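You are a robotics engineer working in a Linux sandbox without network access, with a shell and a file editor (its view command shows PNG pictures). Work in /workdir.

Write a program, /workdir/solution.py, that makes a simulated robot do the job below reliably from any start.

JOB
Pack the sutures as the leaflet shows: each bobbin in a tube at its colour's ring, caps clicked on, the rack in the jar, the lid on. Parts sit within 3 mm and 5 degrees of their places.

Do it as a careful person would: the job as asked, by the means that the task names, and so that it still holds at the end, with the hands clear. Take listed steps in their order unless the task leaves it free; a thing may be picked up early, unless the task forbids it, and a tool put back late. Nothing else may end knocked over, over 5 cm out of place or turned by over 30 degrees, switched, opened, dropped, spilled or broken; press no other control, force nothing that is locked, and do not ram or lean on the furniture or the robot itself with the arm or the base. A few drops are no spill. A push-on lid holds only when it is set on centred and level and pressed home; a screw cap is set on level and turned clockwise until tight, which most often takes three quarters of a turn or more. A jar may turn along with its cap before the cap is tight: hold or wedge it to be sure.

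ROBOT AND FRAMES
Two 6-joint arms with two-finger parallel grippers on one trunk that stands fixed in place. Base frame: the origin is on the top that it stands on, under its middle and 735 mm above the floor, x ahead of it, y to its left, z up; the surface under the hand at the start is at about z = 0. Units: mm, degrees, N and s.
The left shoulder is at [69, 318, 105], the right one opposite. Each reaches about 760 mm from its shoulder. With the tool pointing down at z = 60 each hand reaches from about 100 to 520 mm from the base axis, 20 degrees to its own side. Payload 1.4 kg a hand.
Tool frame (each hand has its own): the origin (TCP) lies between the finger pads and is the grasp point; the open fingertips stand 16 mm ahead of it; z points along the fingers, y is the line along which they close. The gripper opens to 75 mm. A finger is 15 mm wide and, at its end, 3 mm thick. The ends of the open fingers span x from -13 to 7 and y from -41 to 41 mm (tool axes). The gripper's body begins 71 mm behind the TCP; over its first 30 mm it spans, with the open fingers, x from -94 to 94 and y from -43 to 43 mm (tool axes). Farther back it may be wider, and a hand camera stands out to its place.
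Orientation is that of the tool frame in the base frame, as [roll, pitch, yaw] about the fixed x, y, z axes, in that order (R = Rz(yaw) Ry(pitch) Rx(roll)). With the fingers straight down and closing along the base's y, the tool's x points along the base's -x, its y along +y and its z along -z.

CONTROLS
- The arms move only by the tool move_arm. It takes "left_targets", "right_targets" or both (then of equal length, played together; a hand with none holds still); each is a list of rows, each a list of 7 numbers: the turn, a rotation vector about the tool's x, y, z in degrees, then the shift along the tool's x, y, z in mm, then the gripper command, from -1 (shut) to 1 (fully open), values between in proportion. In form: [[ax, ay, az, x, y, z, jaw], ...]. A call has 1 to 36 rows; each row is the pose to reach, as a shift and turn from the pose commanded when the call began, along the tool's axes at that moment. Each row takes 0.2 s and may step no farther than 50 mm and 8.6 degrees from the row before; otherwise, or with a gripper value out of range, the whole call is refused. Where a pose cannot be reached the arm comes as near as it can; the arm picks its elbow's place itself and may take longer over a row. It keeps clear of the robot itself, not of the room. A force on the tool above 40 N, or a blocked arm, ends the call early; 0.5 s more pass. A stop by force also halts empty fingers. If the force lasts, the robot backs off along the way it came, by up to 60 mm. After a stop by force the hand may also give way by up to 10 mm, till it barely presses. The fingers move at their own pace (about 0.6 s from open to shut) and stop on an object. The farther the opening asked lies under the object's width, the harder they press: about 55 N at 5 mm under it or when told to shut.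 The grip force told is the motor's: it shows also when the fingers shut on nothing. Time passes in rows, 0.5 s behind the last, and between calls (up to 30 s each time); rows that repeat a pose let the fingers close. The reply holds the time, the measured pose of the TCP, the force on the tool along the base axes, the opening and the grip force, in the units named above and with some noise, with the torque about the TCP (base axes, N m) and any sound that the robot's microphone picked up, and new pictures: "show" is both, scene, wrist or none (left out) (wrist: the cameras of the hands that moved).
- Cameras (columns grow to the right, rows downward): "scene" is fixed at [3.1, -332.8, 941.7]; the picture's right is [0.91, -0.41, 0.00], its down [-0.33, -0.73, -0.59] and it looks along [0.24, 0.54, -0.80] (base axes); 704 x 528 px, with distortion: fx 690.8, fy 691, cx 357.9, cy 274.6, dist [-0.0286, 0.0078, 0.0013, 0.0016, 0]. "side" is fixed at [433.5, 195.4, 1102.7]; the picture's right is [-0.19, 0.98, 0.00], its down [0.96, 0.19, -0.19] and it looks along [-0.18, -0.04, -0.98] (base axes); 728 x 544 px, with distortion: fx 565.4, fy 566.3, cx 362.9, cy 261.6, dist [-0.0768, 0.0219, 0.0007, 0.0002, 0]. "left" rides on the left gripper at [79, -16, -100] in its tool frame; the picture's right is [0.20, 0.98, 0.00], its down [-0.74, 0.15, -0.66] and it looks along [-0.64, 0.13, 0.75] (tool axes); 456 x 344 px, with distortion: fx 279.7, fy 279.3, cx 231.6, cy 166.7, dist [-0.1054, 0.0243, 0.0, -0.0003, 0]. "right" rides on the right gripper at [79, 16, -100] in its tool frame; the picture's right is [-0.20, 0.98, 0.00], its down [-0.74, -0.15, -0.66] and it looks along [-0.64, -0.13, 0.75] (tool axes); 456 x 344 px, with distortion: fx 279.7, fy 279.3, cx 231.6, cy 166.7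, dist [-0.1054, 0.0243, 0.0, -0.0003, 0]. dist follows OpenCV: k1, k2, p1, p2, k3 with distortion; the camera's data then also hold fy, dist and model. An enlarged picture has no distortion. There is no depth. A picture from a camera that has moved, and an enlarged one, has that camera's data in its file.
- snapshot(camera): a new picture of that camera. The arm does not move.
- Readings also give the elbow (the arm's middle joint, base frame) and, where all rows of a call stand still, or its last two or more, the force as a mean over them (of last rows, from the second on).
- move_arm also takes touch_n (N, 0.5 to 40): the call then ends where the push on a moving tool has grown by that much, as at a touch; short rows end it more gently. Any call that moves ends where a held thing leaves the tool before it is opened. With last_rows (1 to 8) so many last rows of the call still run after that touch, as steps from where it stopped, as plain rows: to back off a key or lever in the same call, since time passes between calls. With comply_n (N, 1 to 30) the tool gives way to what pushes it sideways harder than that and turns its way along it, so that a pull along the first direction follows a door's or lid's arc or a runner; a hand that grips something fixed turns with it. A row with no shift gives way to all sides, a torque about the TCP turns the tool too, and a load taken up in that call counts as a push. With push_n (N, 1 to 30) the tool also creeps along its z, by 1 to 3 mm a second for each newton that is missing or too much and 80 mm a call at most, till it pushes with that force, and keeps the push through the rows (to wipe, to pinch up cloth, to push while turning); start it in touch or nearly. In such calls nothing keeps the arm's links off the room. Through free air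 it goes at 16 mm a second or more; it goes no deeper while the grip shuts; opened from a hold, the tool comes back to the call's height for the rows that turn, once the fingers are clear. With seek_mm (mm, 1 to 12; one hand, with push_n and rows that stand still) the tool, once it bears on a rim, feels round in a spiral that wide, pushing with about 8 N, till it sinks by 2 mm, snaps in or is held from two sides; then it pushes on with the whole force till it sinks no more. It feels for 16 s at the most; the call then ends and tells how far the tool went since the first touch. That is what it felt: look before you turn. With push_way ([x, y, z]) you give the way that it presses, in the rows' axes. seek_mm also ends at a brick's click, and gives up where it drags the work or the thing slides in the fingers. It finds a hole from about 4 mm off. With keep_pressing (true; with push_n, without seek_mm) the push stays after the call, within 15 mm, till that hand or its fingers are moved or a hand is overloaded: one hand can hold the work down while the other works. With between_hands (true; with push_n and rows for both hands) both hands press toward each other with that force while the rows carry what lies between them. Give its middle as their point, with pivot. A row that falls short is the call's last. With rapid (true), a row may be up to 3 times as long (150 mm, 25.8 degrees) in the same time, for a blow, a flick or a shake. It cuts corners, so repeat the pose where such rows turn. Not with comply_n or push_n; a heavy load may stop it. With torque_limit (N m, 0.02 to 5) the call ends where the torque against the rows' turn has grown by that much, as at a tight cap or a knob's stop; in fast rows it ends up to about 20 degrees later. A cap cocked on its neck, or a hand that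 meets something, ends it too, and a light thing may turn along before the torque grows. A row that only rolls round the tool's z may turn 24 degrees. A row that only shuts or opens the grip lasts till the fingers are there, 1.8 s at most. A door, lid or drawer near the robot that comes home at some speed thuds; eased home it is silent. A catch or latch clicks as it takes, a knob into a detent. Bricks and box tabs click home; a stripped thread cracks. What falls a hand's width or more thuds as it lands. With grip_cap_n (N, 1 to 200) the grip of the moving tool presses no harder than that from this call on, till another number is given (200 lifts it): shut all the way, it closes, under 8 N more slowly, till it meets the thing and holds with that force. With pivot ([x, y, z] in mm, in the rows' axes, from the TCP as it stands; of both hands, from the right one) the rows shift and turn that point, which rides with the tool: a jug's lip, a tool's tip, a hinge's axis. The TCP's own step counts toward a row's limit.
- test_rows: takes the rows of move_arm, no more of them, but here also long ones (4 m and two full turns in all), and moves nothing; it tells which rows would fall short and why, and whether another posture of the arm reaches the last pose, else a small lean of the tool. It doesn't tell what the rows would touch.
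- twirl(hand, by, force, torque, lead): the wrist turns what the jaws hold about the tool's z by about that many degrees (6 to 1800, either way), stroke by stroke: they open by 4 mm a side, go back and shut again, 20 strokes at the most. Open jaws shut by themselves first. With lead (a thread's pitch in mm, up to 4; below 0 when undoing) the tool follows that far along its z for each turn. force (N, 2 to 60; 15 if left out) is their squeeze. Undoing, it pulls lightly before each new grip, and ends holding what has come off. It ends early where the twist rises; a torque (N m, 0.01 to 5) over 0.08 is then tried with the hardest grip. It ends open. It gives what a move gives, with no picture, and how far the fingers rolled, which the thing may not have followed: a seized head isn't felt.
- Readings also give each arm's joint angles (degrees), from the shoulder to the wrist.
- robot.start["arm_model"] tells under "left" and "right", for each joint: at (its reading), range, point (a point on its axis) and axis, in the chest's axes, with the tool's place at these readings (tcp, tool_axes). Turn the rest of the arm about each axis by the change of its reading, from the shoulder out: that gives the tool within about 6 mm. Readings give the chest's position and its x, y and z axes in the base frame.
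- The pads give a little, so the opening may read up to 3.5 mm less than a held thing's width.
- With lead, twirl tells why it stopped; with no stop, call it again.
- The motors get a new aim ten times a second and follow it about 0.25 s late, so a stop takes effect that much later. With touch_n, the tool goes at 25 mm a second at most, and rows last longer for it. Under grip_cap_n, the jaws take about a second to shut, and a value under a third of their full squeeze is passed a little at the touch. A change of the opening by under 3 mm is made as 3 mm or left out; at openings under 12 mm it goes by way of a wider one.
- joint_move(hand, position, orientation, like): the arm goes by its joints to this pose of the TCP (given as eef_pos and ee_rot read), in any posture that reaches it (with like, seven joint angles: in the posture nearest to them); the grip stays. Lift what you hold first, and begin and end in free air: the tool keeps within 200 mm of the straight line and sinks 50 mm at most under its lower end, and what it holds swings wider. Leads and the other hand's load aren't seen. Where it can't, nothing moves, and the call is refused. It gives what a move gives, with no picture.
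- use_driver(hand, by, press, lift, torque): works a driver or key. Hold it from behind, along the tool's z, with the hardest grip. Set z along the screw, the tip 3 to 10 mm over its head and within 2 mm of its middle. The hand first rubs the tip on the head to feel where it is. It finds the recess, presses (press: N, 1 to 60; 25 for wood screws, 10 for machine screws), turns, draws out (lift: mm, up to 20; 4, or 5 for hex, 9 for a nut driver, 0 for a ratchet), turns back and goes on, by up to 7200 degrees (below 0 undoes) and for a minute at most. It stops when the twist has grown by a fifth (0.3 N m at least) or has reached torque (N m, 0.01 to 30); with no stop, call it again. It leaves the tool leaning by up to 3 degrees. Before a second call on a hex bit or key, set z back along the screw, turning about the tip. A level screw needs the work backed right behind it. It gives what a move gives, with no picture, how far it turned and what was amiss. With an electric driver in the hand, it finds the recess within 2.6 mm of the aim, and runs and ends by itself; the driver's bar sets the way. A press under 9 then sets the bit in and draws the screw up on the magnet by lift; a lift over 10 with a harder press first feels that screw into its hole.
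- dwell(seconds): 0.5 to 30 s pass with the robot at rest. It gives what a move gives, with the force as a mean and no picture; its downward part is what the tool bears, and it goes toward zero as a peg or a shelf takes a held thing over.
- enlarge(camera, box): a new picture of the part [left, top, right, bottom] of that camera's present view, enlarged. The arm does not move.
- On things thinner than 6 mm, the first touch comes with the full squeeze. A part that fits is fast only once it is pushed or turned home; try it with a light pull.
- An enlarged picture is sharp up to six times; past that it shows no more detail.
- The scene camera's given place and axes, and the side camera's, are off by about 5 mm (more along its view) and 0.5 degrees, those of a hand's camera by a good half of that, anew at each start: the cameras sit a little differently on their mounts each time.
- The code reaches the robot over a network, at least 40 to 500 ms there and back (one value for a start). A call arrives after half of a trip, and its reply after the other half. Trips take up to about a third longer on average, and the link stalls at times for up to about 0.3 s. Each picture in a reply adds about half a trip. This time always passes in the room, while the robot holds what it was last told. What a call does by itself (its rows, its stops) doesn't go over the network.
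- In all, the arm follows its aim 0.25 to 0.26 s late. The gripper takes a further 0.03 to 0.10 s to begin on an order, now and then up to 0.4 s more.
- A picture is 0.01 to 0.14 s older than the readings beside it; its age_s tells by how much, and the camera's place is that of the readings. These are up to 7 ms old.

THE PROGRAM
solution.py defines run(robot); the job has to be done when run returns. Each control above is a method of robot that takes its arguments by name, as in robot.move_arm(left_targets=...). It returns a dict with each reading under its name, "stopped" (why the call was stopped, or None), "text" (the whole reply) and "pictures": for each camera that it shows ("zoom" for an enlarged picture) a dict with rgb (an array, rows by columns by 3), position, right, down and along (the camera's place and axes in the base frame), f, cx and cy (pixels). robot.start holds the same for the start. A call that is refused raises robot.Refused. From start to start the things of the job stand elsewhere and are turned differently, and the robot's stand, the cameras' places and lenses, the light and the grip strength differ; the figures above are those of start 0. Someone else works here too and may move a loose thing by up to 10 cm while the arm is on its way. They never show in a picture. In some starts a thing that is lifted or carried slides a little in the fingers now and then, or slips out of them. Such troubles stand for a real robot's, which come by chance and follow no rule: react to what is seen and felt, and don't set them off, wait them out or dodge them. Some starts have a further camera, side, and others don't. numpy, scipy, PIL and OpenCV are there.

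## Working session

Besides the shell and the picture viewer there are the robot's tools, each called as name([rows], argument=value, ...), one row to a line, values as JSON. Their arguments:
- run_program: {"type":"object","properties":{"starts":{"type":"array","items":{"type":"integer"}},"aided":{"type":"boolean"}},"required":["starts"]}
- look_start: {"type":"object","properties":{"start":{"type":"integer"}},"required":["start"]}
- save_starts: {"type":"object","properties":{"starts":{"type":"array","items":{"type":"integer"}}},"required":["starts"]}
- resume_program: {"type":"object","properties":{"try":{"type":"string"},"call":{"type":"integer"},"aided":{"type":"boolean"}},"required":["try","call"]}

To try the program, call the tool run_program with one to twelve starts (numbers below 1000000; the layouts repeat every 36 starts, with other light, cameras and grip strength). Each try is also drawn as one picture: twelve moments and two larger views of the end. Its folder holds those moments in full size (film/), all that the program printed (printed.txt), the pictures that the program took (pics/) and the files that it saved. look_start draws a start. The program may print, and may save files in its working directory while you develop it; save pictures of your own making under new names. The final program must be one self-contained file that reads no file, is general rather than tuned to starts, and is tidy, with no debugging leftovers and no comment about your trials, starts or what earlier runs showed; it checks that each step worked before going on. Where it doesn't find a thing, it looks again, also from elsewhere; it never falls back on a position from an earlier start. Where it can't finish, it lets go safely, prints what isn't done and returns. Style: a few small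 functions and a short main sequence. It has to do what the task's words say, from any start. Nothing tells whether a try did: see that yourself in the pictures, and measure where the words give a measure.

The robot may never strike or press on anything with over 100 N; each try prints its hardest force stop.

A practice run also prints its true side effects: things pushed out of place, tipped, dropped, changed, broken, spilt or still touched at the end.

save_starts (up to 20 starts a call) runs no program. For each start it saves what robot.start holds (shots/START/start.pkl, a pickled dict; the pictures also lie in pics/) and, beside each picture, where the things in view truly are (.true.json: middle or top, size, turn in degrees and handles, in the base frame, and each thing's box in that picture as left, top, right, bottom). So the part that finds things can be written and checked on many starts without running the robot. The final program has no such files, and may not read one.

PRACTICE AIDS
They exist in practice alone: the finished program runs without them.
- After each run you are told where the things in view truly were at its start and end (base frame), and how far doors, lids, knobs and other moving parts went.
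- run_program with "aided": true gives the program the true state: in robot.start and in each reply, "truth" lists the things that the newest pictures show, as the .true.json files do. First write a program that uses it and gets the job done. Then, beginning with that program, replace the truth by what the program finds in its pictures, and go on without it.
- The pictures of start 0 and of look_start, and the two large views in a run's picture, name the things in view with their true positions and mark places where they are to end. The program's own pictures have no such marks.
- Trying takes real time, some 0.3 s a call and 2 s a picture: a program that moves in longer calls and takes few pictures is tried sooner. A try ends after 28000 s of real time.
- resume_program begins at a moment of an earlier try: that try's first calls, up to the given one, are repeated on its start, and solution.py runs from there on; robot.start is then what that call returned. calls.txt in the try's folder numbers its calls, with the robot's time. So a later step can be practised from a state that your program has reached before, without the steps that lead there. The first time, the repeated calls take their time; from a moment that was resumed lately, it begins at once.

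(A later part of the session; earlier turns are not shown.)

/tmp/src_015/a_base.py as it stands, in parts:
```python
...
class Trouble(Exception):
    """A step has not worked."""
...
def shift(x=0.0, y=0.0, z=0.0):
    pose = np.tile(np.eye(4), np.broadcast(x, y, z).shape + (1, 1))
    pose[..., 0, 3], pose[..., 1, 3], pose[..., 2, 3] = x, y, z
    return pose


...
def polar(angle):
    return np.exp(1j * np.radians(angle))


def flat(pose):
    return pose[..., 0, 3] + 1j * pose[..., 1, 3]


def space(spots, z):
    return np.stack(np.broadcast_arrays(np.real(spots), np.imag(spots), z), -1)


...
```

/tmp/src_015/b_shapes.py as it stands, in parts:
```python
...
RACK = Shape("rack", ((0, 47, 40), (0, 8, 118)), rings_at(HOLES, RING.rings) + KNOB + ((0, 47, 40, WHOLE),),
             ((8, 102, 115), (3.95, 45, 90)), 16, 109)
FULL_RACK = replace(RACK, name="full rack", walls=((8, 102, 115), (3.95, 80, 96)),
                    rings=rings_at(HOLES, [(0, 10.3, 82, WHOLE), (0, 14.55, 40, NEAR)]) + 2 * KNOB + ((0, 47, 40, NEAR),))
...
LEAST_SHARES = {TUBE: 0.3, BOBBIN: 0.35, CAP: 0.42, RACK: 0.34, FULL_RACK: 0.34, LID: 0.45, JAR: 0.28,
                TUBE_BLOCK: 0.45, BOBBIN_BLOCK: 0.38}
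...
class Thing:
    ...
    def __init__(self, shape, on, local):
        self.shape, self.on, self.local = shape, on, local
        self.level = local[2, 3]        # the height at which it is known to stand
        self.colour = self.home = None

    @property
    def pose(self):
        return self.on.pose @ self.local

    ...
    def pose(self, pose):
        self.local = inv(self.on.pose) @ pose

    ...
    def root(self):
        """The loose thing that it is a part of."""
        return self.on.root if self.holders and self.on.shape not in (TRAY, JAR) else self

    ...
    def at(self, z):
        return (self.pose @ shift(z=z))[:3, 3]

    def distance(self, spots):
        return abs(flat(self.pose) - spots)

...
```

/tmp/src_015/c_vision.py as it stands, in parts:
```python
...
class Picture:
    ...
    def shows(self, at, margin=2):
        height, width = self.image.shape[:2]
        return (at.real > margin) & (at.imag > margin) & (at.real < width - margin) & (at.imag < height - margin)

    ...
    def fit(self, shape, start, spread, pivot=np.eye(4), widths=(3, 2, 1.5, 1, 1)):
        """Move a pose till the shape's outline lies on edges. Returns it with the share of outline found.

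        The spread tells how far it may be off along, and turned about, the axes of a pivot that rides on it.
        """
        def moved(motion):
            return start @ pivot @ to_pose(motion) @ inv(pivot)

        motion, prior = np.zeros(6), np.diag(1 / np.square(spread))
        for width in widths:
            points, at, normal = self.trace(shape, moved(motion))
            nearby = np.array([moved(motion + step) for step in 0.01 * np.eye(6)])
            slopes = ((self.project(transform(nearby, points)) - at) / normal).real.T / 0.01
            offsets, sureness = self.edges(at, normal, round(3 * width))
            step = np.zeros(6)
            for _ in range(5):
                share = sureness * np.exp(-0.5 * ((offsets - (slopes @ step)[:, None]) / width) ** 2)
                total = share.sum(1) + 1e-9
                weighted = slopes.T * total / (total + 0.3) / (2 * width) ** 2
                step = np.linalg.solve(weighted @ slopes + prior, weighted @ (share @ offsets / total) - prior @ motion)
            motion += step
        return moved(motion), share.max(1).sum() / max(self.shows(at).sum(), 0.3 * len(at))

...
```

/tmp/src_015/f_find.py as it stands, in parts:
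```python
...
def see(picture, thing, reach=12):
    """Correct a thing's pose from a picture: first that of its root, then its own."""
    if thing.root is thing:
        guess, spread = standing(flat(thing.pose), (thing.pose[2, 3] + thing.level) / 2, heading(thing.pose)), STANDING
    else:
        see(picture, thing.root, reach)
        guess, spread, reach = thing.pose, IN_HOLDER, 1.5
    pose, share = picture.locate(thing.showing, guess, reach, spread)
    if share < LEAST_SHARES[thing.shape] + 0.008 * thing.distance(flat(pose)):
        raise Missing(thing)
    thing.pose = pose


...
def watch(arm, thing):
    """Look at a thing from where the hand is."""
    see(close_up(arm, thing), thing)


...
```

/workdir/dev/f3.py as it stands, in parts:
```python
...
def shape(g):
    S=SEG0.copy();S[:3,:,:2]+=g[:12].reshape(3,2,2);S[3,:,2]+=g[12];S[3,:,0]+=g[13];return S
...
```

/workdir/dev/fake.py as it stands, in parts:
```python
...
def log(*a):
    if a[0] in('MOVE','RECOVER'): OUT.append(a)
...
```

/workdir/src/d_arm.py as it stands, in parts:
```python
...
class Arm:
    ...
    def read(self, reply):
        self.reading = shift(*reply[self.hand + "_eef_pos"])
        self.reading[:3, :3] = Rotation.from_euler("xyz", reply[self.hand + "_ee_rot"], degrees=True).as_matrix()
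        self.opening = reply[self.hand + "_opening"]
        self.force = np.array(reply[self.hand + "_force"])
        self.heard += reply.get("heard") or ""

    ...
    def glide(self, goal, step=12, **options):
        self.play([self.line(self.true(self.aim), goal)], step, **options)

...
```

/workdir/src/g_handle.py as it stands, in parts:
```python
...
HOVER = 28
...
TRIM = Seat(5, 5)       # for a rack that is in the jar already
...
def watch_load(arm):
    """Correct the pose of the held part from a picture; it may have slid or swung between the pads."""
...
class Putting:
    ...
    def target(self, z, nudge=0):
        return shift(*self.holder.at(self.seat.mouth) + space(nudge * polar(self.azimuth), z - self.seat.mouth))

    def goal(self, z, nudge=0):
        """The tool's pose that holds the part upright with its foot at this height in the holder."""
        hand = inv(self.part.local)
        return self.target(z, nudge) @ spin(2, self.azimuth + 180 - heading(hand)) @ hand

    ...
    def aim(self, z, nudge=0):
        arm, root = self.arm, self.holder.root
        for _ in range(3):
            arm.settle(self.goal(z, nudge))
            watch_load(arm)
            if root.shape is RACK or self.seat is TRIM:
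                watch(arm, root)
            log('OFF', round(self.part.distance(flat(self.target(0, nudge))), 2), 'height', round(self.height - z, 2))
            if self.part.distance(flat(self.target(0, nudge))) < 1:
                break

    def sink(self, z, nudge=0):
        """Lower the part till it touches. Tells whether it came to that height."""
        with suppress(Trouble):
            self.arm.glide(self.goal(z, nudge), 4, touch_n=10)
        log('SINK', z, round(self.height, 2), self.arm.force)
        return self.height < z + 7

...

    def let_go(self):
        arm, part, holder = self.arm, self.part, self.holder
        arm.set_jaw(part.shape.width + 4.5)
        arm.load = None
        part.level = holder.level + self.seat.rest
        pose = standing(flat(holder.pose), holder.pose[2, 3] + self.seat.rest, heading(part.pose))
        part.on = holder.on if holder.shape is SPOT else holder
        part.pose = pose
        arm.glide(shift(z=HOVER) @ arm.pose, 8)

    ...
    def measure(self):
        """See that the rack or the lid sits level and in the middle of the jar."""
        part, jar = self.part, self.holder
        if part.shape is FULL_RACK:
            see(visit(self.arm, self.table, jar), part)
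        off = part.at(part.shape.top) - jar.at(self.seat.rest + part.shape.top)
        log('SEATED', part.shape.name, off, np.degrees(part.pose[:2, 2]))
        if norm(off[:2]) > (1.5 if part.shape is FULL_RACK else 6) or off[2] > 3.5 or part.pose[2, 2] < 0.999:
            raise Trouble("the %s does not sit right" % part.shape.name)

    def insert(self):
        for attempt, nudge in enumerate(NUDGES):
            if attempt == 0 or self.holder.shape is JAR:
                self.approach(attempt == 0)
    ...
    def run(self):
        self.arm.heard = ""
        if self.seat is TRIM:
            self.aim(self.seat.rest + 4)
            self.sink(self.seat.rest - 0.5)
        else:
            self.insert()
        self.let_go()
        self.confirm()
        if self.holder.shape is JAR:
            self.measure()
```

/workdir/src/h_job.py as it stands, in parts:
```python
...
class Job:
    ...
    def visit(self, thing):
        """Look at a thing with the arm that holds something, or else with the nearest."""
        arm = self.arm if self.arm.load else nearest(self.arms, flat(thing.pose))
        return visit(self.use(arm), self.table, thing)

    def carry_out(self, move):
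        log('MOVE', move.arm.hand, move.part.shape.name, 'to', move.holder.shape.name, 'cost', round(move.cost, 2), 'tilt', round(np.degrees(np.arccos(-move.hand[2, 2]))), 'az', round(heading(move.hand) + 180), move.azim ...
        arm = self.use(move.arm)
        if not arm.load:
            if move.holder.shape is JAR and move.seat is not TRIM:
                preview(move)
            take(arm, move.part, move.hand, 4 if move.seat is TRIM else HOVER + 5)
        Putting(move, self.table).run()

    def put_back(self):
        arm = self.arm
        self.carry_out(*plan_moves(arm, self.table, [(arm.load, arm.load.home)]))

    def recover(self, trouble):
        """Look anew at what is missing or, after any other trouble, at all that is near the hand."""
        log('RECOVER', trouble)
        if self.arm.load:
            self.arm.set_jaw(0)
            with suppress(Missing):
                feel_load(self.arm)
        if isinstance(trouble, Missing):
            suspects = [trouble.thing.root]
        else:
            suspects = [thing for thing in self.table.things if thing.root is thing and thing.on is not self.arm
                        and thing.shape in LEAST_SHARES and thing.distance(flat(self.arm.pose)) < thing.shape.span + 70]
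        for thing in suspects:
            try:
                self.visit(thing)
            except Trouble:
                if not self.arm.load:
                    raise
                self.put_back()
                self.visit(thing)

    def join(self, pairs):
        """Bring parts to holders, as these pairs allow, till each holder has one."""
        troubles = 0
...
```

```bash
cd /workdir && cat > dev/ed.py <<'EOF'
def sub(f, a, b, n=1):
    f='/workdir/src/'+f;s=open(f).read(); assert s.count(a)==n,(f,a,s.count(a)); open(f,'w').write(s.replace(a,b))
EOF
cd dev && python - <<'EOF'
from ed import sub
sub('c_vision.py','max(self.shows(at).sum(), 0.3 * len(at))','max(self.shows(at).sum(), min(0.3 * len(at), 70))')
sub('b_shapes.py','''        self.colour = self.home = None
''','''        self.credit = 0.0               # added to the share of its outline, once it has proved hard to see
        self.colour = self.home = None
''')
sub('f_find.py','if share < LEAST_SHARES[thing.shape]','if share + thing.credit < LEAST_SHARES[thing.shape]')
sub('h_job.py','''        for thing in suspects:
            try:
''','''        for thing in suspects:
            spot = flat(thing.pose)
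            try:
''')
sub('h_job.py','''                self.put_back()
                self.visit(thing)
''','''                self.put_back()
                self.visit(thing)
            if isinstance(trouble, Missing) and thing.distance(spot) < 6:
                trouble.thing.credit += 0.05
''')
sub('h_job.py','4 if move.seat is TRIM else HOVER + 5','0 if move.seat is TRIM else HOVER + 5')
g='g_handle.py'
sub(g,'if root.shape is RACK or self.seat is TRIM:','if root.shape is RACK:')
sub(g,'''        part, jar = self.part, self.holder
        if part.shape is FULL_RACK:
            see(visit(self.arm, self.table, jar), part)
        off = part.at(part.shape.top) - jar.at(self.seat.rest + part.shape.top)
        log('SEATED', part.shape.name, off, np.degrees(part.pose[:2, 2]))
        if norm(off[:2]) > (1.5 if part.shape is FULL_RACK else 6) or off[2] > 3.5 or part.pose[2, 2] < 0.999:
            raise Trouble("the %s does not sit right" % part.shape.name)
''','''        part, jar = self.part, self.holder
        if part.shape is FULL_RACK:
            see(visit(self.arm, self.table, jar), part)
            centred = abs(self.off_centre()) < 1.8
            log('SEATED full rack', space(self.off_centre(), 0))
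        else:
            centred = part.distance(flat(jar.pose)) < 6
        log('SITS', part.shape.name, part.local[:3, 3], np.degrees(part.pose[:2, 2]))
        if not centred or self.height > self.seat.rest + 3.5 or part.pose[2, 2] < 0.999:
            raise Trouble("the %s does not sit right" % part.shape.name)
''')
sub(g,'''    def let_go(self):''','''    def off_centre(self):
        """How far the rack's knob lies beside the jar's axis; its known height tells how far away it is."""
        knob = self.part.at(RACK.top)
        off, sight = knob - self.holder.at(self.seat.rest + RACK.top), knob - (self.arm.pose @ self.arm.mount)[:3, 3]
        return complex(*(off - sight * off[2] / sight[2])[:2])

    def hop(self):
        """Lift the rack a little and set it down again till it lands in the middle of the jar."""
        arm, rest, spot = self.arm, self.seat.rest, flat(self.part.pose)
        for _ in range(8):
            watch(arm, self.holder)
            log('HOP', np.round(self.off_centre(), 1), round(self.height, 1))
            if abs(self.off_centre()) < 1:
                break
            spot -= 0.8 * self.off_centre()
            nudge = (spot - flat(self.target(0))) / polar(self.azimuth)
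            arm.glide(shift(z=4) @ arm.pose)
            arm.glide(self.goal(rest + 4, nudge))
            self.sink(rest - 0.5, nudge)
            watch_load(arm)

    def let_go(self):''')
sub(g,'''            self.aim(self.seat.rest + 4)
            self.sink(self.seat.rest - 0.5)
''','''            self.hop()
''')
EOF
cd .. && ./build.sh dev/debug.py; cd dev; (timeout 550 python fake.py 0  &  timeout 550 python fake.py 30; wait); sed -n '/^\[67[0-9] .*MOVE.*lid/,/^\[7[12][0-9] .*MOVE/p' ../runs/016_start29/log.txt | grep -v "fit jar" | cut -c1-220 | head -50
```

```text
1444 solution.py
30  282 13 s ['right jar to spot cost 1.4 tilt 40', 'right full rack to jar cost 0.99 tilt 40', 'the full rack does not sit right', 'right full rack to jar cost 3.81 tilt 25', 'right lid to jar cost 0.09 tilt 30'] []
0  275 16 s ['right full rack to jar cost 0.38 tilt 35', 'the full rack does not sit right', 'right full rack to jar cost 1.72 tilt 5', 'right lid to jar cost 0.03 tilt 25'] []
[670 1219.1] MOVE right lid to jar cost 0.1 tilt 30 az 50 30 drop 0
[671 1222.7]    r 11rows last[-76.1   -9.17 104.67   1.  ] pos[514.8 -79.1 187.4] F[-2.4 -1.3 -1.2] open 75.0 gf 0.1  
[673 1228.0]    r 17rows last[ 70.92 192.77  83.71  -0.04] pos[400.4  70.2  71. ] F[-1.7 -0.3  0.5] open 36.1 gf 0.0  
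[674 1228.0]  fit lid pic674 share 0.94 at[399.8  71.2   0.6] lean[-0.  -0.1] moved[-0.9 -0.7  0.6  0.1 -0.  -0. ] TRUTH-fit[ 2.3 -1.1 -0.6] tilt 0
[675 1229.4]    r  3rows last[ 4.72  3.74  8.42 -0.04] pos[398.8  72.8  59.3] F[-3.7 -4.  -0.7] open 36.1 gf 0.0  
[676 1229.4]  fit lid pic676 share 0.86 at[398.9  71.8   0.6] lean[-0.1 -0.1] moved[-0.  -0.3  0.3  0.1 -0.1 -0. ] TRUTH-fit[ 3.2 -1.7 -0.6] tilt 0
[677 1231.1]    r  4rows last[ 9.31  2.03 15.26 -0.04] pos[398.7  74.6  42.7] F[-0.4 -0.6  1.5] open 36.1 gf 0.1  
[678 1231.1]  fit lid pic678 share 0.84 at[398.7  72.    0.4] lean[-0. -0.] moved[-0.2  0.2  0.1  0.  -0.  -0. ] TRUTH-fit[ 3.3 -1.9 -0.4] tilt 0
[679 1232.7]    r  1rows last[ 0.  0.  0. -1.] pos[399.5  74.3  42.6] F[1.4 1.2 1.4] open 21.2 gf 41.4 {'grip_cap_n': 45} 
[680 1232.7]  fit lid pic680 share 0.80 at[400.3  70.8   0.8] lean[-0.1 -0.1] moved[-0.9 -0.3  0.6  0.1 -0.1  0. ] TRUTH-fit[ 1.7 -0.8 -0.8] tilt 0
[681 1235.2] TRUTH MOVED steel lid [402.0, 70.0, 19.0] -> [401.0, 68.0, 47.0] yaw -6.0 -6.0 tilt 1
[681 1235.2]    r  8rows last[-17.27  -2.88 -27.75  -1.  ] pos[398.   72.4  70.8] F[ 0.2  0.  -3.3] open 21.2 gf 41.0  
[682 1235.2]  fit lid pic682 share 0.83 at[398.2  68.6  28.9] lean[0.3 0.4] moved[-0.  -0.1 -0.1  0.  -0.1 -0. ] TRUTH-fit[ 2.7 -0.8 -0.9] tilt 1
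[683 1237.9] TRUTH MOVED steel lid [401.0, 68.0, 47.0] -> [402.0, 65.0, 19.0] yaw -6.0 -6.0 tilt 0
[683 1237.9]    r 28rows last[ 109.79 -106.74 -253.43   -1.  ] pos[400.6  72.1 200. ] F[-1.5 -1.6 -2. ] open 0.0 gf 6.6  {'stopped': 'stopped in row 7 (right hand): the held thing left the tool; the commanded pose is now
[683 1237.9] RECOVER stopped in row 7 (right hand): the held thing left the tool; the commanded pose is now the measured one
[684 1238.7]    r  1rows last[ 0. -0. -0. -1.] pos[400.6  72.1 200. ] F[-3.  -2.6 -1.6] open 0.0 gf 6.8  
[685 1243.4]    r 20rows last[ 295.23   25.12 -162.59   -1.  ] pos[ 171.5 -175.3  181.4] F[1.  0.5 0.6] open 0.0 gf 7.0  
[686 1250.0]    r 30rows last[ 211.32 -158.86  -56.57   -1.  ] pos[ 143.8 -444.9  182.1] F[-0.2  0.4 -0.3] open 0.0 gf 6.6  
[687 1257.0]    l 29rows last[ 181.5  -348.21  -47.32   -0.28] pos[351.9 109.3 181.5] F[-1.7  1.  -2.5] open 27.4 gf 0.0  
[688 1257.0]  fit lid pic688 share 0.98 at[402.1  63.6   0.9] lean[-0.1  0.1] moved[-0.1  0.3  0.5 -0.1 -0.1  0. ] TRUTH-fit[-0.1  1.3 -0.9] tilt 0
[688 1257.0] COSTS [0.1]
[688 1257.0] MOVE right lid to jar cost 0.1 tilt 30 az 50 30 drop 0
[689 1260.6]    l 13rows last[176.67 -28.1  -32.62  -0.28] pos[198.2 207.3 181.3] F[ 0.4 -0.8  1.9] open 27.4 gf 0.0  
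[690 1266.6]    l 27rows last[171.84 166.52 -46.31  -0.28] pos[143.5 444.5 181.6] F[-0.3 -0.7 -0.7] open 27.4 gf 0.1  
[691 1273.9]    r 31rows last[124.81 503.56 -38.7    1.  ] pos[514.9 -81.2 187.9] F[-3.1 -2.  -2.4] open 74.8 gf 0.1  
[693 1279.2]    r 17rows last[ 73.28 188.94  82.08  -0.04] pos[399.1  65.8  70.5] F[ 0.2 -1.1  1.4] open 35.6 gf 0.1  
[694 1279.2]  fit lid pic694 share 0.92 at[399.7  65.6   0.5] lean[-0. -0.] moved[ 0.2  0.2  0.   0.  -0.  -0. ] TRUTH-fit[ 2.3 -0.6 -0.5] tilt 0
[695 1280.7]    r  3rows last[ 5.02  3.09  9.01 -0.04] pos[398.2  67.6  60.8] F[ 0.  -0.4  0.9] open 35.6 gf 0.2  
[696 1280.7]  fit lid pic696 share 0.88 at[399.1  66.4   0.4] lean[-0.1 -0.1] moved[-0.5 -0.1  0.2  0.1 -0.1 -0. ] TRUTH-fit[ 2.9 -1.3 -0.4] tilt 0
[697 1282.3]    r  4rows last[ 9.06  1.78 15.77 -0.04] pos[397.3  68.5  41.6] F[ 0.6 -0.4  0.1] open 35.6 gf 0.0  
[698 1282.3]  fit lid pic698 share 0.84 at[399.   66.2   0.4] lean[-0. -0.] moved[-0.1 -0.2  0.1  0.  -0.   0. ] TRUTH-fit[ 3.  -1.2 -0.4] tilt 0
[699 1284.0]    r  1rows last[-0.  0.  0. -1.] pos[397.7  68.5  40.8] F[1.  0.5 0.4] open 21.2 gf 40.9 {'grip_cap_n': 45} 
[700 1284.0]  fit lid pic700 share 0.84 at[399.3  65.9   0.5] lean[-0.1 -0. ] moved[-0.5 -0.3  0.3  0.  -0.1 -0. ] TRUTH-fit[ 2.7 -0.8 -0.5] tilt 0
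[701 1286.4] TRUTH MOVED steel lid [402.0, 65.0, 19.0] -> [400.0, 62.0, 47.0] yaw -6.0 -6.0 tilt 1
[701 1286.4]    r  8rows last[-15.56  -2.02 -27.51  -1.  ] pos[396.1  65.7  70. ] F[ 1.3  1.4 -2.4] open 21.2 gf 40.9  
[702 1286.4]  fit lid pic702 share 0.84 at[397.2  63.4  29.7] lean[0.4 0.5] moved[ 0.  -0.1 -0.1  0.   0.  -0. ] TRUTH-fit[ 2.6 -1.5 -1.7] tilt 1
[703 1288.9] TRUTH MOVED steel lid [400.0, 62.0, 47.0] -> [397.0, 59.0, 19.0] yaw -6.0 -7.0 tilt 0
[703 1288.9]    r 28rows last[ 103.58 -101.68 -250.1    -1.  ] pos[398.7  65.6 183.5] F[-1.4 -2.6 -2.1] open 0.0 gf 5.4  {'stopped': 'stopped in row 6 (right hand): the held thing left the tool; the commanded pose is now
[703 1288.9] RECOVER stopped in row 6 (right hand): the held thing left the tool; the commanded pose is now the measured one
[704 1289.7]    r  1rows last[ 0.  0. -0. -1.] pos[398.8  65.6 183.5] F[-3.  -2.7 -2.1] open 0.0 gf 6.0  
[705 1294.1]    r 19rows last[ 282.77   26.23 -170.92   -1.  ] pos[ 173.9 -176.3  181.8] F[0.1 0.  1.3] open 0.0 gf 6.2  
[706 1300.8]    r 30rows last[ 210.54 -158.72  -56.48   -1.  ] pos[ 142.7 -445.4  181.3] F[ 0.6  0.6 -0.3] open 0.0 gf 5.4  
[707 1307.8]    l 29rows last[ 185.63 -349.96  -48.37   -0.28] pos[349.8 103.8 180.7] F[0.7 0.1 1. ] open 27.4 gf 0.1  
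[708 1307.8]  fit lid pic708 share 0.97 at[396.1  57.1   0.9] lean[-0.1  0.1] moved[-0.4  0.6  0.7 -0.1 -0.1 -0. ] TRUTH-fit[ 0.9  1.9 -0.9] tilt 0
[708 1307.8] COSTS [0.1]
[708 1307.8] MOVE right lid to jar cost 0.1 tilt 30 az 50 30 drop 0
[709 1311.3]    l 13rows last[178.66 -25.96 -33.23  -0.28] pos[195.9 204.9 181.8] F[1.3 0.5 0.4] open 27.4 gf 0.1  
[710 1317.4]    l 27rows last[174.43 166.43 -46.56  -0.28] pos[143.6 444.2 181.8] F[ 0.7 -0.6 -0.6] open 27.4 gf 0.1  
[711 1324.6]    r 31rows last[126.96 504.28 -39.59   1.  ] pos[513.4 -78.4 186.7] F[-3.1 -0.8 -2. ] open 75.0 gf 0.0  
```

```bash
cd /workdir && rm -rf /tmp/src_017 && cp -r src /tmp/src_017; df -h /workdir | tail -1; du -sh runs
```

```text
/dev/vda        252G  6.3G   75G   8% /
4.4G	runs
```

run_program(starts=[15,1,2,4,5,6,7,12,13,17,18,19], aided=true)

```text
start 15: the program ran to its end; ended at 1454 s after 805 calls; force stops 0; side effects: none; picture: runs/017_start15/film.png
truly, at the start (base frame, mm): tube rack middle [270.0, 199.0, 59.0], turned 4.0 degrees; suture tube middle [427.0, 564.0, 41.0], turned -13.0 degrees; suture bobbin middle [185.0, 406.0, 35.0], turned -15.0 degrees; suture tube middle [418.0, 525.0, 41.0], turned -13.0 degrees; suture bobbin middle [216.0, 522.0, 35.0], turned -15.0 degrees; suture tube middle [409.0, 487.0, 41.0], turned -13.0 degrees; suture bobbin middle [164.0, 329.0, 35.0], turned -15.0 degrees; suture tube middle [400.0, 448.0, 41.0], turned -13.0 degrees; suture bobbin middle [206.0, 483.0, 35.0], turned -15.0 degrees; suture tube middle [390.0, 409.0, 41.0], turned -13.0 degrees; suture bobbin middle [175.0, 368.0, 35.0], turned -15.0 degrees; suture tube middle [381.0, 370.0, 41.0], turned -13.0 degrees; suture bobbin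 middle [196.0, 445.0, 35.0], turned -15.0 degrees; soaking jar middle [402.0, -193.0, 67.0], turned 49.0 degrees; steel lid middle [426.0, 188.0, 19.0], turned -3.0 degrees; tube cap middle [163.0, 62.0, 12.0], turned -2.0 degrees
truly, at the end (base frame, mm): tube rack middle [403.0, -194.0, 64.0], turned -47.0 degrees; suture tube middle [373.0, -184.0, 45.0], turned -125.0 degrees; suture bobbin middle [380.0, -215.0, 43.0], turned -128.0 degrees; suture tube middle [396.0, -163.0, 45.0], turned -92.0 degrees; suture bobbin middle [411.0, -225.0, 43.0], turned -115.0 degrees; suture tube middle [380.0, -215.0, 45.0], turned -175.0 degrees; suture bobbin middle [433.0, -203.0, 43.0], turned -143.0 degrees; suture tube middle [426.0, -173.0, 45.0], turned -144.0 degrees; suture bobbin middle [426.0, -173.0, 43.0], turned -150.0 degrees; suture tube middle [410.0, -225.0, 45.0], turned -46.0 degrees; suture bobbin middle [396.0, -163.0, 43.0], turned -127.0 degrees; suture tube middle [433.0, -203.0, 45.0], turned 13.0 degrees; suture bobbin middle [372.0, -184.0, 43.0], turned -148.0 degrees; soaking jar middle [402.0, -193.0, 67.0], turned 49.0 degrees; steel lid middle [401.0, -193.0, 145.0], turned -58.0 degrees; tube cap middle [380.0, -215.0, 78.0], turned -113.0 degrees

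start 1: the program ran to its end; ended at 1482 s after 726 calls; force stops 0; side effects: none; picture: runs/017_start1/film.png
truly, at the start (base frame, mm): tube rack middle [374.0, 206.0, 59.0], turned 83.0 degrees; suture tube middle [363.0, 577.0, 41.0], turned 10.0 degrees; suture bobbin middle [224.0, 439.0, 35.0], turned -3.0 degrees; suture tube middle [370.0, 538.0, 41.0], turned 10.0 degrees; suture bobbin middle [230.0, 558.0, 35.0], turned -3.0 degrees; suture tube middle [378.0, 498.0, 41.0], turned 10.0 degrees; suture bobbin middle [220.0, 359.0, 35.0], turned -3.0 degrees; suture tube middle [385.0, 459.0, 41.0], turned 10.0 degrees; suture bobbin middle [228.0, 518.0, 35.0], turned -3.0 degrees; suture tube middle [392.0, 420.0, 41.0], turned 10.0 degrees; suture bobbin middle [222.0, 399.0, 35.0], turned -3.0 degrees; suture tube middle [399.0, 380.0, 41.0], turned 10.0 degrees; suture bobbin middle [226.0, 479.0, 35.0], turned -3.0 degrees; soaking jar middle [474.0, -119.0, 67.0], turned 72.0 degrees; steel lid middle [413.0, 34.0, 19.0], turned 12.0 degrees; tube cap middle [144.0, 91.0, 12.0], turned 6.0 degrees
truly, at the end (base frame, mm): tube rack middle [475.0, -118.0, 64.0], turned 35.0 degrees; suture tube middle [457.0, -93.0, 45.0], turned -29.0 degrees; suture bobbin middle [493.0, -144.0, 43.0], turned -94.0 degrees; suture tube middle [444.0, -121.0, 45.0], turned -49.0 degrees; suture bobbin middle [507.0, -116.0, 43.0], turned -167.0 degrees; suture tube middle [489.0, -90.0, 45.0], turned -131.0 degrees; suture bobbin middle [489.0, -91.0, 43.0], turned -85.0 degrees; suture tube middle [461.0, -147.0, 45.0], turned -77.0 degrees; suture bobbin middle [456.0, -92.0, 43.0], turned -104.0 degrees; suture tube middle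 [493.0, -144.0, 45.0], turned -18.0 degrees; suture bobbin middle [443.0, -122.0, 43.0], turned -63.0 degrees; suture tube middle [506.0, -116.0, 45.0], turned 29.0 degrees; suture bobbin middle [461.0, -147.0, 43.0], turned -95.0 degrees; soaking jar middle [474.0, -119.0, 67.0], turned 72.0 degrees; steel lid middle [473.0, -118.0, 145.0], turned -8.0 degrees; tube cap middle [489.0, -90.0, 78.0], turned 96.0 degrees

start 2: the program ran to its end; ended at 1420 s after 673 calls; force stops 0; side effects: none; picture: runs/017_start2/film.png
truly, at the start (base frame, mm): tube rack middle [280.0, 105.0, 59.0], turned -29.0 degrees; suture tube middle [357.0, 437.0, 41.0], turned 3.0 degrees; suture bobbin middle [231.0, 313.0, 35.0], turned -17.0 degrees; suture tube middle [360.0, 397.0, 41.0], turned 3.0 degrees; suture bobbin middle [267.0, 428.0, 35.0], turned -17.0 degrees; suture tube middle [362.0, 357.0, 41.0], turned 3.0 degrees; suture bobbin middle [207.0, 237.0, 35.0], turned -17.0 degrees; suture tube middle [364.0, 317.0, 41.0], turned 3.0 degrees; suture bobbin middle [255.0, 389.0, 35.0], turned -17.0 degrees; suture tube middle [367.0, 277.0, 41.0], turned 3.0 degrees; suture bobbin middle [219.0, 275.0, 35.0], turned -17.0 degrees; suture tube middle [369.0, 237.0, 41.0], turned 3.0 degrees; suture bobbin middle [243.0, 351.0, 35.0], turned -17.0 degrees; soaking jar middle [461.0, -184.0, 67.0], turned -137.0 degrees; steel lid middle [438.0, -28.0, 19.0], turned -1.0 degrees; tube cap middle [260.0, -33.0, 12.0], turned 5.0 degrees
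truly, at the end (base frame, mm): tube rack middle [463.0, -183.0, 64.0], turned -71.0 degrees; suture tube middle [439.0, -163.0, 45.0], turned -80.0 degrees; suture bobbin middle [434.0, -194.0, 43.0], turned -131.0 degrees; suture tube middle [469.0, -153.0, 45.0], turned -87.0 degrees; suture bobbin middle [457.0, -215.0, 43.0], turned -132.0 degrees; suture tube middle [487.0, -204.0, 45.0], turned -18.0 degrees; suture bobbin middle [486.0, -205.0, 43.0], turned -154.0 degrees; suture tube middle [434.0, -194.0, 45.0], turned -8.0 degrees; suture bobbin middle [494.0, -173.0, 43.0], turned -147.0 degrees; suture tube middle [493.0, -173.0, 45.0], turned -135.0 degrees; suture bobbin middle [468.0, -153.0, 43.0], turned -130.0 degrees; suture tube middle [457.0, -215.0, 45.0], turned -58.0 degrees; suture bobbin middle [439.0, -163.0, 43.0], turned -128.0 degrees; soaking jar middle [463.0, -183.0, 67.0], turned -137.0 degrees; steel lid middle [462.0, -185.0, 145.0], turned -21.0 degrees; tube cap middle [434.0, -194.0, 78.0], turned -136.0 degrees

start 4: the program ran to its end; ended at 1184 s after 667 calls; force stops 0; side effects: none; picture: runs/017_start4/film.png
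truly, at the start (base frame, mm): tube rack middle [281.0, 276.0, 59.0], turned -22.0 degrees; suture tube middle [416.0, 499.0, 41.0], turned 11.0 degrees; suture bobbin middle [163.0, 375.0, 35.0], turned 8.0 degrees; suture tube middle [424.0, 460.0, 41.0], turned 11.0 degrees; suture bobbin middle [146.0, 494.0, 35.0], turned 8.0 degrees; suture tube middle [431.0, 421.0, 41.0], turned 11.0 degrees; suture bobbin middle [175.0, 296.0, 35.0], turned 8.0 degrees; suture tube middle [438.0, 381.0, 41.0], turned 11.0 degrees; suture bobbin middle [152.0, 454.0, 35.0], turned 8.0 degrees; suture tube middle [446.0, 342.0, 41.0], turned 11.0 degrees; suture bobbin middle [169.0, 336.0, 35.0], turned 8.0 degrees; suture tube middle [453.0, 303.0, 41.0], turned 11.0 degrees; suture bobbin middle [158.0, 415.0, 35.0], turned 8.0 degrees; soaking jar middle [435.0, -167.0, 67.0], turned 13.0 degrees; steel lid middle [400.0, 97.0, 19.0], turned 2.0 degrees; tube cap middle [213.0, 49.0, 12.0], turned -5.0 degrees
truly, at the end (base frame, mm): tube rack middle [435.0, -167.0, 64.0], turned -61.0 degrees; suture tube middle [436.0, -136.0, 45.0], turned -98.0 degrees; suture bobbin middle [408.0, -182.0, 43.0], turned -120.0 degrees; suture tube middle [408.0, -183.0, 45.0], turned -9.0 degrees; suture bobbin middle [436.0, -198.0, 43.0], turned -75.0 degrees; suture tube middle [463.0, -152.0, 45.0], turned -120.0 degrees; suture bobbin middle [463.0, -184.0, 43.0], turned -11.0 degrees; suture tube middle [462.0, -184.0, 45.0], turned 2.0 degrees; suture bobbin middle [463.0, -153.0, 43.0], turned -135.0 degrees; suture tube middle [435.0, -199.0, 45.0], turned -60.0 degrees; suture bobbin middle [436.0, -136.0, 43.0], turned -53.0 degrees; suture tube middle [409.0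, -151.0, 45.0], turned -12.0 degrees; suture bobbin middle [409.0, -150.0, 43.0], turned -123.0 degrees; soaking jar middle [435.0, -167.0, 67.0], turned 13.0 degrees; steel lid middle [435.0, -169.0, 145.0], turned -28.0 degrees; tube cap middle [463.0, -152.0, 78.0], turned 36.0 degrees

start 5: the program ran to its end; ended at 917 s after 423 calls; force stops 0; side effects: none; picture: runs/017_start5/film.png
truly, at the start (base frame, mm): tube rack middle [288.0, 126.0, 59.0], turned -142.0 degrees; suture tube middle [448.0, 360.0, 41.0], turned -1.0 degrees; suture bobbin middle [306.0, 346.0, 35.0], turned -15.0 degrees; suture tube middle [447.0, 320.0, 41.0], turned -1.0 degrees; suture bobbin middle [338.0, 461.0, 35.0], turned -15.0 degrees; suture tube middle [447.0, 280.0, 41.0], turned -1.0 degrees; suture bobbin middle [285.0, 268.0, 35.0], turned -15.0 degrees; suture tube middle [447.0, 240.0, 41.0], turned -1.0 degrees; suture bobbin middle [328.0, 423.0, 35.0], turned -15.0 degrees; suture tube middle [446.0, 200.0, 41.0], turned -1.0 degrees; suture bobbin middle [296.0, 307.0, 35.0], turned -15.0 degrees; suture tube middle [446.0, 160.0, 41.0], turned -1.0 degrees; suture bobbin middle [317.0, 384.0, 35.0], turned -15.0 degrees; soaking jar middle [451.0, -237.0, 67.0], turned 42.0 degrees; steel lid middle [435.0, -12.0, 19.0], turned 10.0 degrees; tube cap middle [193.0, -81.0, 12.0], turned 34.0 degrees
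truly, at the end (base frame, mm): tube rack middle [285.0, 127.0, 59.0], turned -143.0 degrees; suture tube middle [273.0, 99.0, 40.0], turned -90.0 degrees; suture bobbin middle [266.0, 153.0, 38.0], turned -97.0 degrees; suture tube middle [304.0, 102.0, 40.0], turned -20.0 degrees; suture bobbin middle [254.0, 124.0, 38.0], turned -58.0 degrees; suture tube middle [317.0, 131.0, 40.0], turned 40.0 degrees; suture bobbin middle [274.0, 98.0, 38.0], turned -45.0 degrees; suture tube middle [298.0, 156.0, 40.0], turned -80.0 degrees; suture bobbin middle [304.0, 103.0, 38.0], turned -36.0 degrees; suture tube middle [254.0, 124.0, 40.0], turned -9.0 degrees; suture bobbin middle [317.0, 130.0, 38.0], turned -67.0 degrees; suture tube middle [266.0, 153.0, 40.0], turned -22.0 degrees; suture bobbin middle [298.0, 155.0, 38.0], turned -28.0 degrees; soaking jar middle [451.0, -237.0, 67.0], turned 42.0 degrees; steel lid middle [435.0, -12.0, 19.0], turned 10.0 degrees; tube cap middle [193.0, -81.0, 12.0], turned 34.0 degrees
Stopped: row 1 steps farther than a row can; nothing moved. Not done: the caps on the tubes, the rack in the jar, the lid on the jar.

start 6: the program ran to its end; ended at 1399 s after 733 calls; force stops 0; side effects: none; picture: runs/017_start6/film.png
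truly, at the start (base frame, mm): tube rack middle [286.0, 120.0, 59.0], turned 163.0 degrees; suture tube middle [441.0, 420.0, 41.0], turned 3.0 degrees; suture bobbin middle [239.0, 342.0, 35.0], turned 10.0 degrees; suture tube middle [443.0, 381.0, 41.0], turned 3.0 degrees; suture bobbin middle [218.0, 460.0, 35.0], turned 10.0 degrees; suture tube middle [445.0, 341.0, 41.0], turned 3.0 degrees; suture bobbin middle [252.0, 263.0, 35.0], turned 10.0 degrees; suture tube middle [448.0, 301.0, 41.0], turned 3.0 degrees; suture bobbin middle [225.0, 421.0, 35.0], turned 10.0 degrees; suture tube middle [450.0, 261.0, 41.0], turned 3.0 degrees; suture bobbin middle [246.0, 302.0, 35.0], turned 10.0 degrees; suture tube middle [452.0, 221.0, 41.0], turned 3.0 degrees; suture bobbin middle [232.0, 381.0, 35.0], turned 10.0 degrees; soaking jar middle [530.0, -242.0, 67.0], turned -63.0 degrees; steel lid middle [439.0, -4.0, 19.0], turned 1.0 degrees; tube cap middle [264.0, -44.0, 12.0], turned -7.0 degrees
truly, at the end (base frame, mm): tube rack middle [532.0, -242.0, 64.0], turned 114.0 degrees; suture tube middle [535.0, -211.0, 45.0], turned -84.0 degrees; suture bobbin middle [561.0, -230.0, 43.0], turned -95.0 degrees; suture tube middle [507.0, -223.0, 45.0], turned -65.0 degrees; suture bobbin middle [535.0, -210.0, 43.0], turned -129.0 degrees; suture tube middle [529.0, -274.0, 45.0], turned -54.0 degrees; suture bobbin middle [506.0, -223.0, 43.0], turned -51.0 degrees; suture tube middle [557.0, -261.0, 45.0], turned -8.0 degrees; suture bobbin middle [503.0, -255.0, 43.0], turned -120.0 degrees; suture tube middle [503.0, -255.0, 45.0], turned -115.0 degrees; suture bobbin middle [528.0, -274.0, 43.0], turned -65.0 degrees; suture tube middle [561.0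, -230.0, 45.0], turned -110.0 degrees; suture bobbin middle [557.0, -261.0, 43.0], turned -173.0 degrees; soaking jar middle [531.0, -243.0, 67.0], turned -63.0 degrees; steel lid middle [531.0, -242.0, 145.0], turned -50.0 degrees; tube cap middle [561.0, -230.0, 78.0], turned 33.0 degrees

start 7: the program ran to its end; ended at 1370 s after 715 calls; force stops 0; side effects: none; picture: runs/017_start7/film.png
truly, at the start (base frame, mm): tube rack middle [259.0, 161.0, 59.0], turned -153.0 degrees; suture tube middle [414.0, 365.0, 41.0], turned -9.0 degrees; suture bobbin middle [246.0, 343.0, 35.0], turned 20.0 degrees; suture tube middle [408.0, 325.0, 41.0], turned -9.0 degrees; suture bobbin middle [204.0, 455.0, 35.0], turned 20.0 degrees; suture tube middle [402.0, 286.0, 41.0], turned -9.0 degrees; suture bobbin middle [274.0, 268.0, 35.0], turned 20.0 degrees; suture tube middle [395.0, 246.0, 41.0], turned -9.0 degrees; suture bobbin middle [218.0, 418.0, 35.0], turned 20.0 degrees; suture tube middle [389.0, 207.0, 41.0], turned -9.0 degrees; suture bobbin middle [260.0, 305.0, 35.0], turned 20.0 degrees; suture tube middle [382.0, 167.0, 41.0], turned -9.0 degrees; suture bobbin middle [232.0, 380.0, 35.0], turned 20.0 degrees; soaking jar middle [441.0, -142.0, 67.0], turned 131.0 degrees; steel lid middle [431.0, 38.0, 19.0], turned -85.0 degrees; tube cap middle [194.0, 24.0, 12.0], turned 0.0 degrees
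truly, at the end (base frame, mm): tube rack middle [441.0, -141.0, 64.0], turned 157.0 degrees; suture tube middle [422.0, -116.0, 45.0], turned -89.0 degrees; suture bobbin middle [453.0, -112.0, 43.0], turned -122.0 degrees; suture tube middle [410.0, -145.0, 45.0], turned -29.0 degrees; suture bobbin middle [422.0, -117.0, 43.0], turned -104.0 degrees; suture tube middle [429.0, -170.0, 45.0], turned -78.0 degrees; suture bobbin middle [409.0, -146.0, 43.0], turned -73.0 degrees; suture tube middle [460.0, -167.0, 45.0], turned -16.0 degrees; suture bobbin middle [429.0, -170.0, 43.0], turned -93.0 degrees; suture tube middle [473.0, -138.0, 45.0], turned -149.0 degrees; suture bobbin middle [460.0, -167.0, 43.0], turned -151.0 degrees; suture tube middle [453.0, -112.0, 45.0], turned -103.0 degrees; suture bobbin middle [473.0, -138.0, 43.0], turned -107.0 degrees; soaking jar middle [441.0, -141.0, 67.0], turned 131.0 degrees; steel lid middle [442.0, -142.0, 145.0], turned -105.0 degrees; tube cap middle [473.0, -138.0, 78.0], turned 21.0 degrees

start 12: the program ran to its end; ended at 354 s after 105 calls; force stops 0; side effects: none; picture: runs/017_start12/film.png
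truly, at the start (base frame, mm): tube rack middle [228.0, 213.0, 59.0], turned 35.0 degrees; suture tube middle [386.0, 548.0, 41.0], turned 22.0 degrees; suture bobbin middle [282.0, 440.0, 35.0], turned 2.0 degrees; suture tube middle [401.0, 511.0, 41.0], turned 22.0 degrees; suture bobbin middle [278.0, 560.0, 35.0], turned 2.0 degrees; suture tube middle [416.0, 474.0, 41.0], turned 22.0 degrees; suture bobbin middle [284.0, 360.0, 35.0], turned 2.0 degrees; suture tube middle [431.0, 437.0, 41.0], turned 22.0 degrees; suture bobbin middle [280.0, 520.0, 35.0], turned 2.0 degrees; suture tube middle [446.0, 400.0, 41.0], turned 22.0 degrees; suture bobbin middle [283.0, 400.0, 35.0], turned 2.0 degrees; suture tube middle [461.0, 362.0, 41.0], turned 22.0 degrees; suture bobbin middle [281.0, 480.0, 35.0], turned 2.0 degrees; soaking jar middle [497.0, -124.0, 67.0], turned -160.0 degrees; steel lid middle [417.0, 77.0, 19.0], turned 6.0 degrees; tube cap middle [234.0, 72.0, 12.0], turned -33.0 degrees
truly, at the end (base frame, mm): tube rack middle [228.0, 213.0, 59.0], turned 35.0 degrees; suture tube middle [386.0, 548.0, 41.0], turned 22.0 degrees; suture bobbin middle [282.0, 440.0, 35.0], turned 2.0 degrees; suture tube middle [401.0, 511.0, 41.0], turned 22.0 degrees; suture bobbin middle [278.0, 560.0, 35.0], turned 2.0 degrees; suture tube middle [416.0, 474.0, 41.0], turned 22.0 degrees; suture bobbin middle [284.0, 360.0, 35.0], turned 2.0 degrees; suture tube middle [431.0, 437.0, 41.0], turned 22.0 degrees; suture bobbin middle [280.0, 520.0, 35.0], turned 2.0 degrees; suture tube middle [446.0, 400.0, 41.0], turned 22.0 degrees; suture bobbin middle [283.0, 400.0, 35.0], turned 2.0 degrees; suture tube middle [461.0, 362.0, 41.0], turned 22.0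 degrees; suture bobbin middle [281.0, 480.0, 35.0], turned 2.0 degrees; soaking jar middle [497.0, -124.0, 67.0], turned -160.0 degrees; steel lid middle [417.0, 77.0, 19.0], turned 6.0 degrees; tube cap middle [234.0, 72.0, 12.0], turned -33.0 degrees
Stopped: the jar is not to be seen. Not done: finding the things, matching the colours, the tubes in the rack, the bobbins in the tubes, the caps on the tubes, the rack in the jar, the lid on the jar.

start 13: the program ran to its end; ended at 1238 s after 723 calls; force stops 0; side effects: none; picture: runs/017_start13/film.png
truly, at the start (base frame, mm): tube rack middle [311.0, 179.0, 59.0], turned 130.0 degrees; suture tube middle [466.0, 427.0, 41.0], turned -2.0 degrees; suture bobbin middle [223.0, 384.0, 35.0], turned 10.0 degrees; suture tube middle [465.0, 387.0, 41.0], turned -2.0 degrees; suture bobbin middle [202.0, 502.0, 35.0], turned 10.0 degrees; suture tube middle [463.0, 347.0, 41.0], turned -2.0 degrees; suture bobbin middle [236.0, 305.0, 35.0], turned 10.0 degrees; suture tube middle [462.0, 307.0, 41.0], turned -2.0 degrees; suture bobbin middle [209.0, 463.0, 35.0], turned 10.0 degrees; suture tube middle [460.0, 267.0, 41.0], turned -2.0 degrees; suture bobbin middle [229.0, 345.0, 35.0], turned 10.0 degrees; suture tube middle [459.0, 227.0, 41.0], turned -2.0 degrees; suture bobbin middle [216.0, 424.0, 35.0], turned 10.0 degrees; soaking jar middle [439.0, -144.0, 67.0], turned 149.0 degrees; steel lid middle [415.0, 27.0, 19.0], turned -3.0 degrees; tube cap middle [181.0, 39.0, 12.0], turned -7.0 degrees
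truly, at the end (base frame, mm): tube rack middle [438.0, -144.0, 64.0], turned 89.0 degrees; suture tube middle [407.0, -144.0, 45.0], turned -43.0 degrees; suture bobbin middle [469.0, -145.0, 43.0], turned -132.0 degrees; suture tube middle [454.0, -116.0, 45.0], turned -116.0 degrees; suture bobbin middle [454.0, -115.0, 43.0], turned -160.0 degrees; suture tube middle [470.0, -145.0, 45.0], turned -143.0 degrees; suture bobbin middle [422.0, -115.0, 43.0], turned -89.0 degrees; suture tube middle [423.0, -171.0, 45.0], turned -96.0 degrees; suture bobbin middle [407.0, -144.0, 43.0], turned -144.0 degrees; suture tube middle [454.0, -172.0, 45.0], turned -33.0 degrees; suture bobbin middle [422.0, -171.0, 43.0], turned -38.0 degrees; suture tube middle [422.0, -116.0, 45.0], turned -44.0 degrees; suture bobbin middle [454.0, -171.0, 43.0], turned -40.0 degrees; soaking jar middle [439.0, -144.0, 67.0], turned 149.0 degrees; steel lid middle [440.0, -144.0, 145.0], turned -23.0 degrees; tube cap middle [454.0, -172.0, 78.0], turned -48.0 degrees

start 17: the program ran to its end; ended at 1188 s after 671 calls; force stops 0; side effects: none; picture: runs/017_start17/film.png
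truly, at the start (base frame, mm): tube rack middle [296.0, 131.0, 59.0], turned -138.0 degrees; suture tube middle [401.0, 436.0, 41.0], turned 25.0 degrees; suture bobbin middle [270.0, 333.0, 35.0], turned -24.0 degrees; suture tube middle [419.0, 400.0, 41.0], turned 25.0 degrees; suture bobbin middle [319.0, 443.0, 35.0], turned -24.0 degrees; suture tube middle [436.0, 364.0, 41.0], turned 25.0 degrees; suture bobbin middle [237.0, 260.0, 35.0], turned -24.0 degrees; suture tube middle [453.0, 328.0, 41.0], turned 25.0 degrees; suture bobbin middle [302.0, 406.0, 35.0], turned -24.0 degrees; suture tube middle [470.0, 292.0, 41.0], turned 25.0 degrees; suture bobbin middle [253.0, 297.0, 35.0], turned -24.0 degrees; suture tube middle [487.0, 256.0, 41.0], turned 25.0 degrees; suture bobbin middle [286.0, 370.0, 35.0], turned -24.0 degrees; soaking jar middle [470.0, -225.0, 67.0], turned 152.0 degrees; steel lid middle [446.0, 99.0, 19.0], turned -172.0 degrees; tube cap middle [221.0, -68.0, 12.0], turned 15.0 degrees
truly, at the end (base frame, mm): tube rack middle [469.0, -226.0, 64.0], turned 172.0 degrees; suture tube middle [494.0, -245.0, 45.0], turned -5.0 degrees; suture bobbin middle [474.0, -193.0, 43.0], turned -151.0 degrees; suture tube middle [465.0, -257.0, 45.0], turned -54.0 degrees; suture bobbin middle [444.0, -206.0, 43.0], turned -109.0 degrees; suture tube middle [440.0, -238.0, 45.0], turned -117.0 degrees; suture bobbin middle [440.0, -238.0, 43.0], turned -103.0 degrees; suture tube middle [499.0, -214.0, 45.0], turned -95.0 degrees; suture bobbin middle [465.0, -258.0, 43.0], turned -129.0 degrees; suture tube middle [444.0, -206.0, 45.0], turned -34.0 degrees; suture bobbin middle [495.0, -246.0, 43.0], turned -170.0 degrees; suture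 tube middle [474.0, -194.0, 45.0], turned -106.0 degrees; suture bobbin middle [499.0, -215.0, 43.0], turned -130.0 degrees; soaking jar middle [470.0, -225.0, 67.0], turned 152.0 degrees; steel lid middle [470.0, -226.0, 145.0], turned 149.0 degrees; tube cap middle [499.0, -214.0, 78.0], turned 66.0 degrees

start 18: the program ran to its end; ended at 1590 s after 876 calls; force stops 0; side effects: none; picture: runs/017_start18/film.png
truly, at the start (base frame, mm): tube rack middle [291.0, 237.0, 59.0], turned -90.0 degrees; suture tube middle [406.0, 562.0, 41.0], turned 11.0 degrees; suture bobbin middle [245.0, 409.0, 35.0], turned 18.0 degrees; suture tube middle [413.0, 523.0, 41.0], turned 11.0 degrees; suture bobbin middle [209.0, 524.0, 35.0], turned 18.0 degrees; suture tube middle [421.0, 484.0, 41.0], turned 11.0 degrees; suture bobbin middle [270.0, 333.0, 35.0], turned 18.0 degrees; suture tube middle [428.0, 444.0, 41.0], turned 11.0 degrees; suture bobbin middle [221.0, 485.0, 35.0], turned 18.0 degrees; suture tube middle [436.0, 405.0, 41.0], turned 11.0 degrees; suture bobbin middle [258.0, 371.0, 35.0], turned 18.0 degrees; suture tube middle [444.0, 366.0, 41.0], turned 11.0 degrees; suture bobbin middle [233.0, 447.0, 35.0], turned 18.0 degrees; soaking jar middle [530.0, -114.0, 67.0], turned 12.0 degrees; steel lid middle [365.0, 70.0, 19.0], turned -12.0 degrees; tube cap middle [177.0, 86.0, 12.0], turned -6.0 degrees
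truly, at the end (base frame, mm): tube rack middle [526.0, -114.0, 64.0], turned -143.0 degrees; suture tube middle [508.0, -89.0, 45.0], turned -72.0 degrees; suture bobbin middle [508.0, -89.0, 43.0], turned -77.0 degrees; suture tube middle [538.0, -86.0, 45.0], turned -131.0 degrees; suture bobbin middle [495.0, -118.0, 43.0], turned -104.0 degrees; suture tube middle [495.0, -118.0, 45.0], turned -29.0 degrees; suture bobbin middle [515.0, -144.0, 43.0], turned -31.0 degrees; suture tube middle [558.0, -111.0, 45.0], turned -146.0 degrees; suture bobbin middle [546.0, -140.0, 43.0], turned -36.0 degrees; suture tube middle [514.0, -143.0, 45.0], turned -80.0 degrees; suture bobbin middle [558.0, -111.0, 43.0], turned -102.0 degrees; suture tube middle [545.0, -140.0, 45.0], turned -24.0 degrees; suture bobbin middle [539.0, -85.0, 43.0], turned -116.0 degrees; soaking jar middle [529.0, -114.0, 67.0], turned 12.0 degrees; steel lid middle [365.0, 70.0, 19.0], turned -12.0 degrees; tube cap middle [558.0, -111.0, 78.0], turned 22.0 degrees
Stopped: the full rack does not sit right. Not done: the rack in the jar, the lid on the jar.

start 19: the program ran to its end; ended at 1319 s after 732 calls; force stops 0; side effects: none; picture: runs/017_start19/film.png
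truly, at the start (base frame, mm): tube rack middle [299.0, 217.0, 59.0], turned -110.0 degrees; suture tube middle [401.0, 574.0, 41.0], turned 0.0 degrees; suture bobbin middle [283.0, 395.0, 35.0], turned -5.0 degrees; suture tube middle [400.0, 534.0, 41.0], turned 0.0 degrees; suture bobbin middle [294.0, 515.0, 35.0], turned -5.0 degrees; suture tube middle [400.0, 494.0, 41.0], turned 0.0 degrees; suture bobbin middle [275.0, 315.0, 35.0], turned -5.0 degrees; suture tube middle [400.0, 454.0, 41.0], turned 0.0 degrees; suture bobbin middle [290.0, 475.0, 35.0], turned -5.0 degrees; suture tube middle [400.0, 414.0, 41.0], turned 0.0 degrees; suture bobbin middle [279.0, 355.0, 35.0], turned -5.0 degrees; suture tube middle [399.0, 374.0, 41.0], turned 0.0 degrees; suture bobbin middle [286.0, 435.0, 35.0], turned -5.0 degrees; soaking jar middle [484.0, -123.0, 67.0], turned 21.0 degrees; steel lid middle [417.0, 30.0, 19.0], turned 13.0 degrees; tube cap middle [152.0, 40.0, 12.0], turned 27.0 degrees
truly, at the end (base frame, mm): tube rack middle [483.0, -123.0, 64.0], turned -161.0 degrees; suture tube middle [473.0, -93.0, 45.0], turned -99.0 degrees; suture bobbin middle [473.0, -93.0, 43.0], turned -119.0 degrees; suture tube middle [504.0, -100.0, 45.0], turned -172.0 degrees; suture bobbin middle [453.0, -117.0, 43.0], turned -142.0 degrees; suture tube middle [453.0, -117.0, 45.0], turned -71.0 degrees; suture bobbin middle [463.0, -147.0, 43.0], turned -65.0 degrees; suture tube middle [462.0, -147.0, 45.0], turned -100.0 degrees; suture bobbin middle [494.0, -152.0, 43.0], turned -71.0 degrees; suture tube middle [494.0, -153.0, 45.0], turned -53.0 degrees; suture bobbin middle [514.0, -129.0, 43.0], turned -116.0 degrees; suture tube middle [514.0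, -129.0, 45.0], turned 19.0 degrees; suture bobbin middle [504.0, -99.0, 43.0], turned -127.0 degrees; soaking jar middle [484.0, -123.0, 67.0], turned 21.0 degrees; steel lid middle [483.0, -122.0, 145.0], turned -7.0 degrees; tube cap middle [504.0, -100.0, 78.0], turned -33.0 degrees
```

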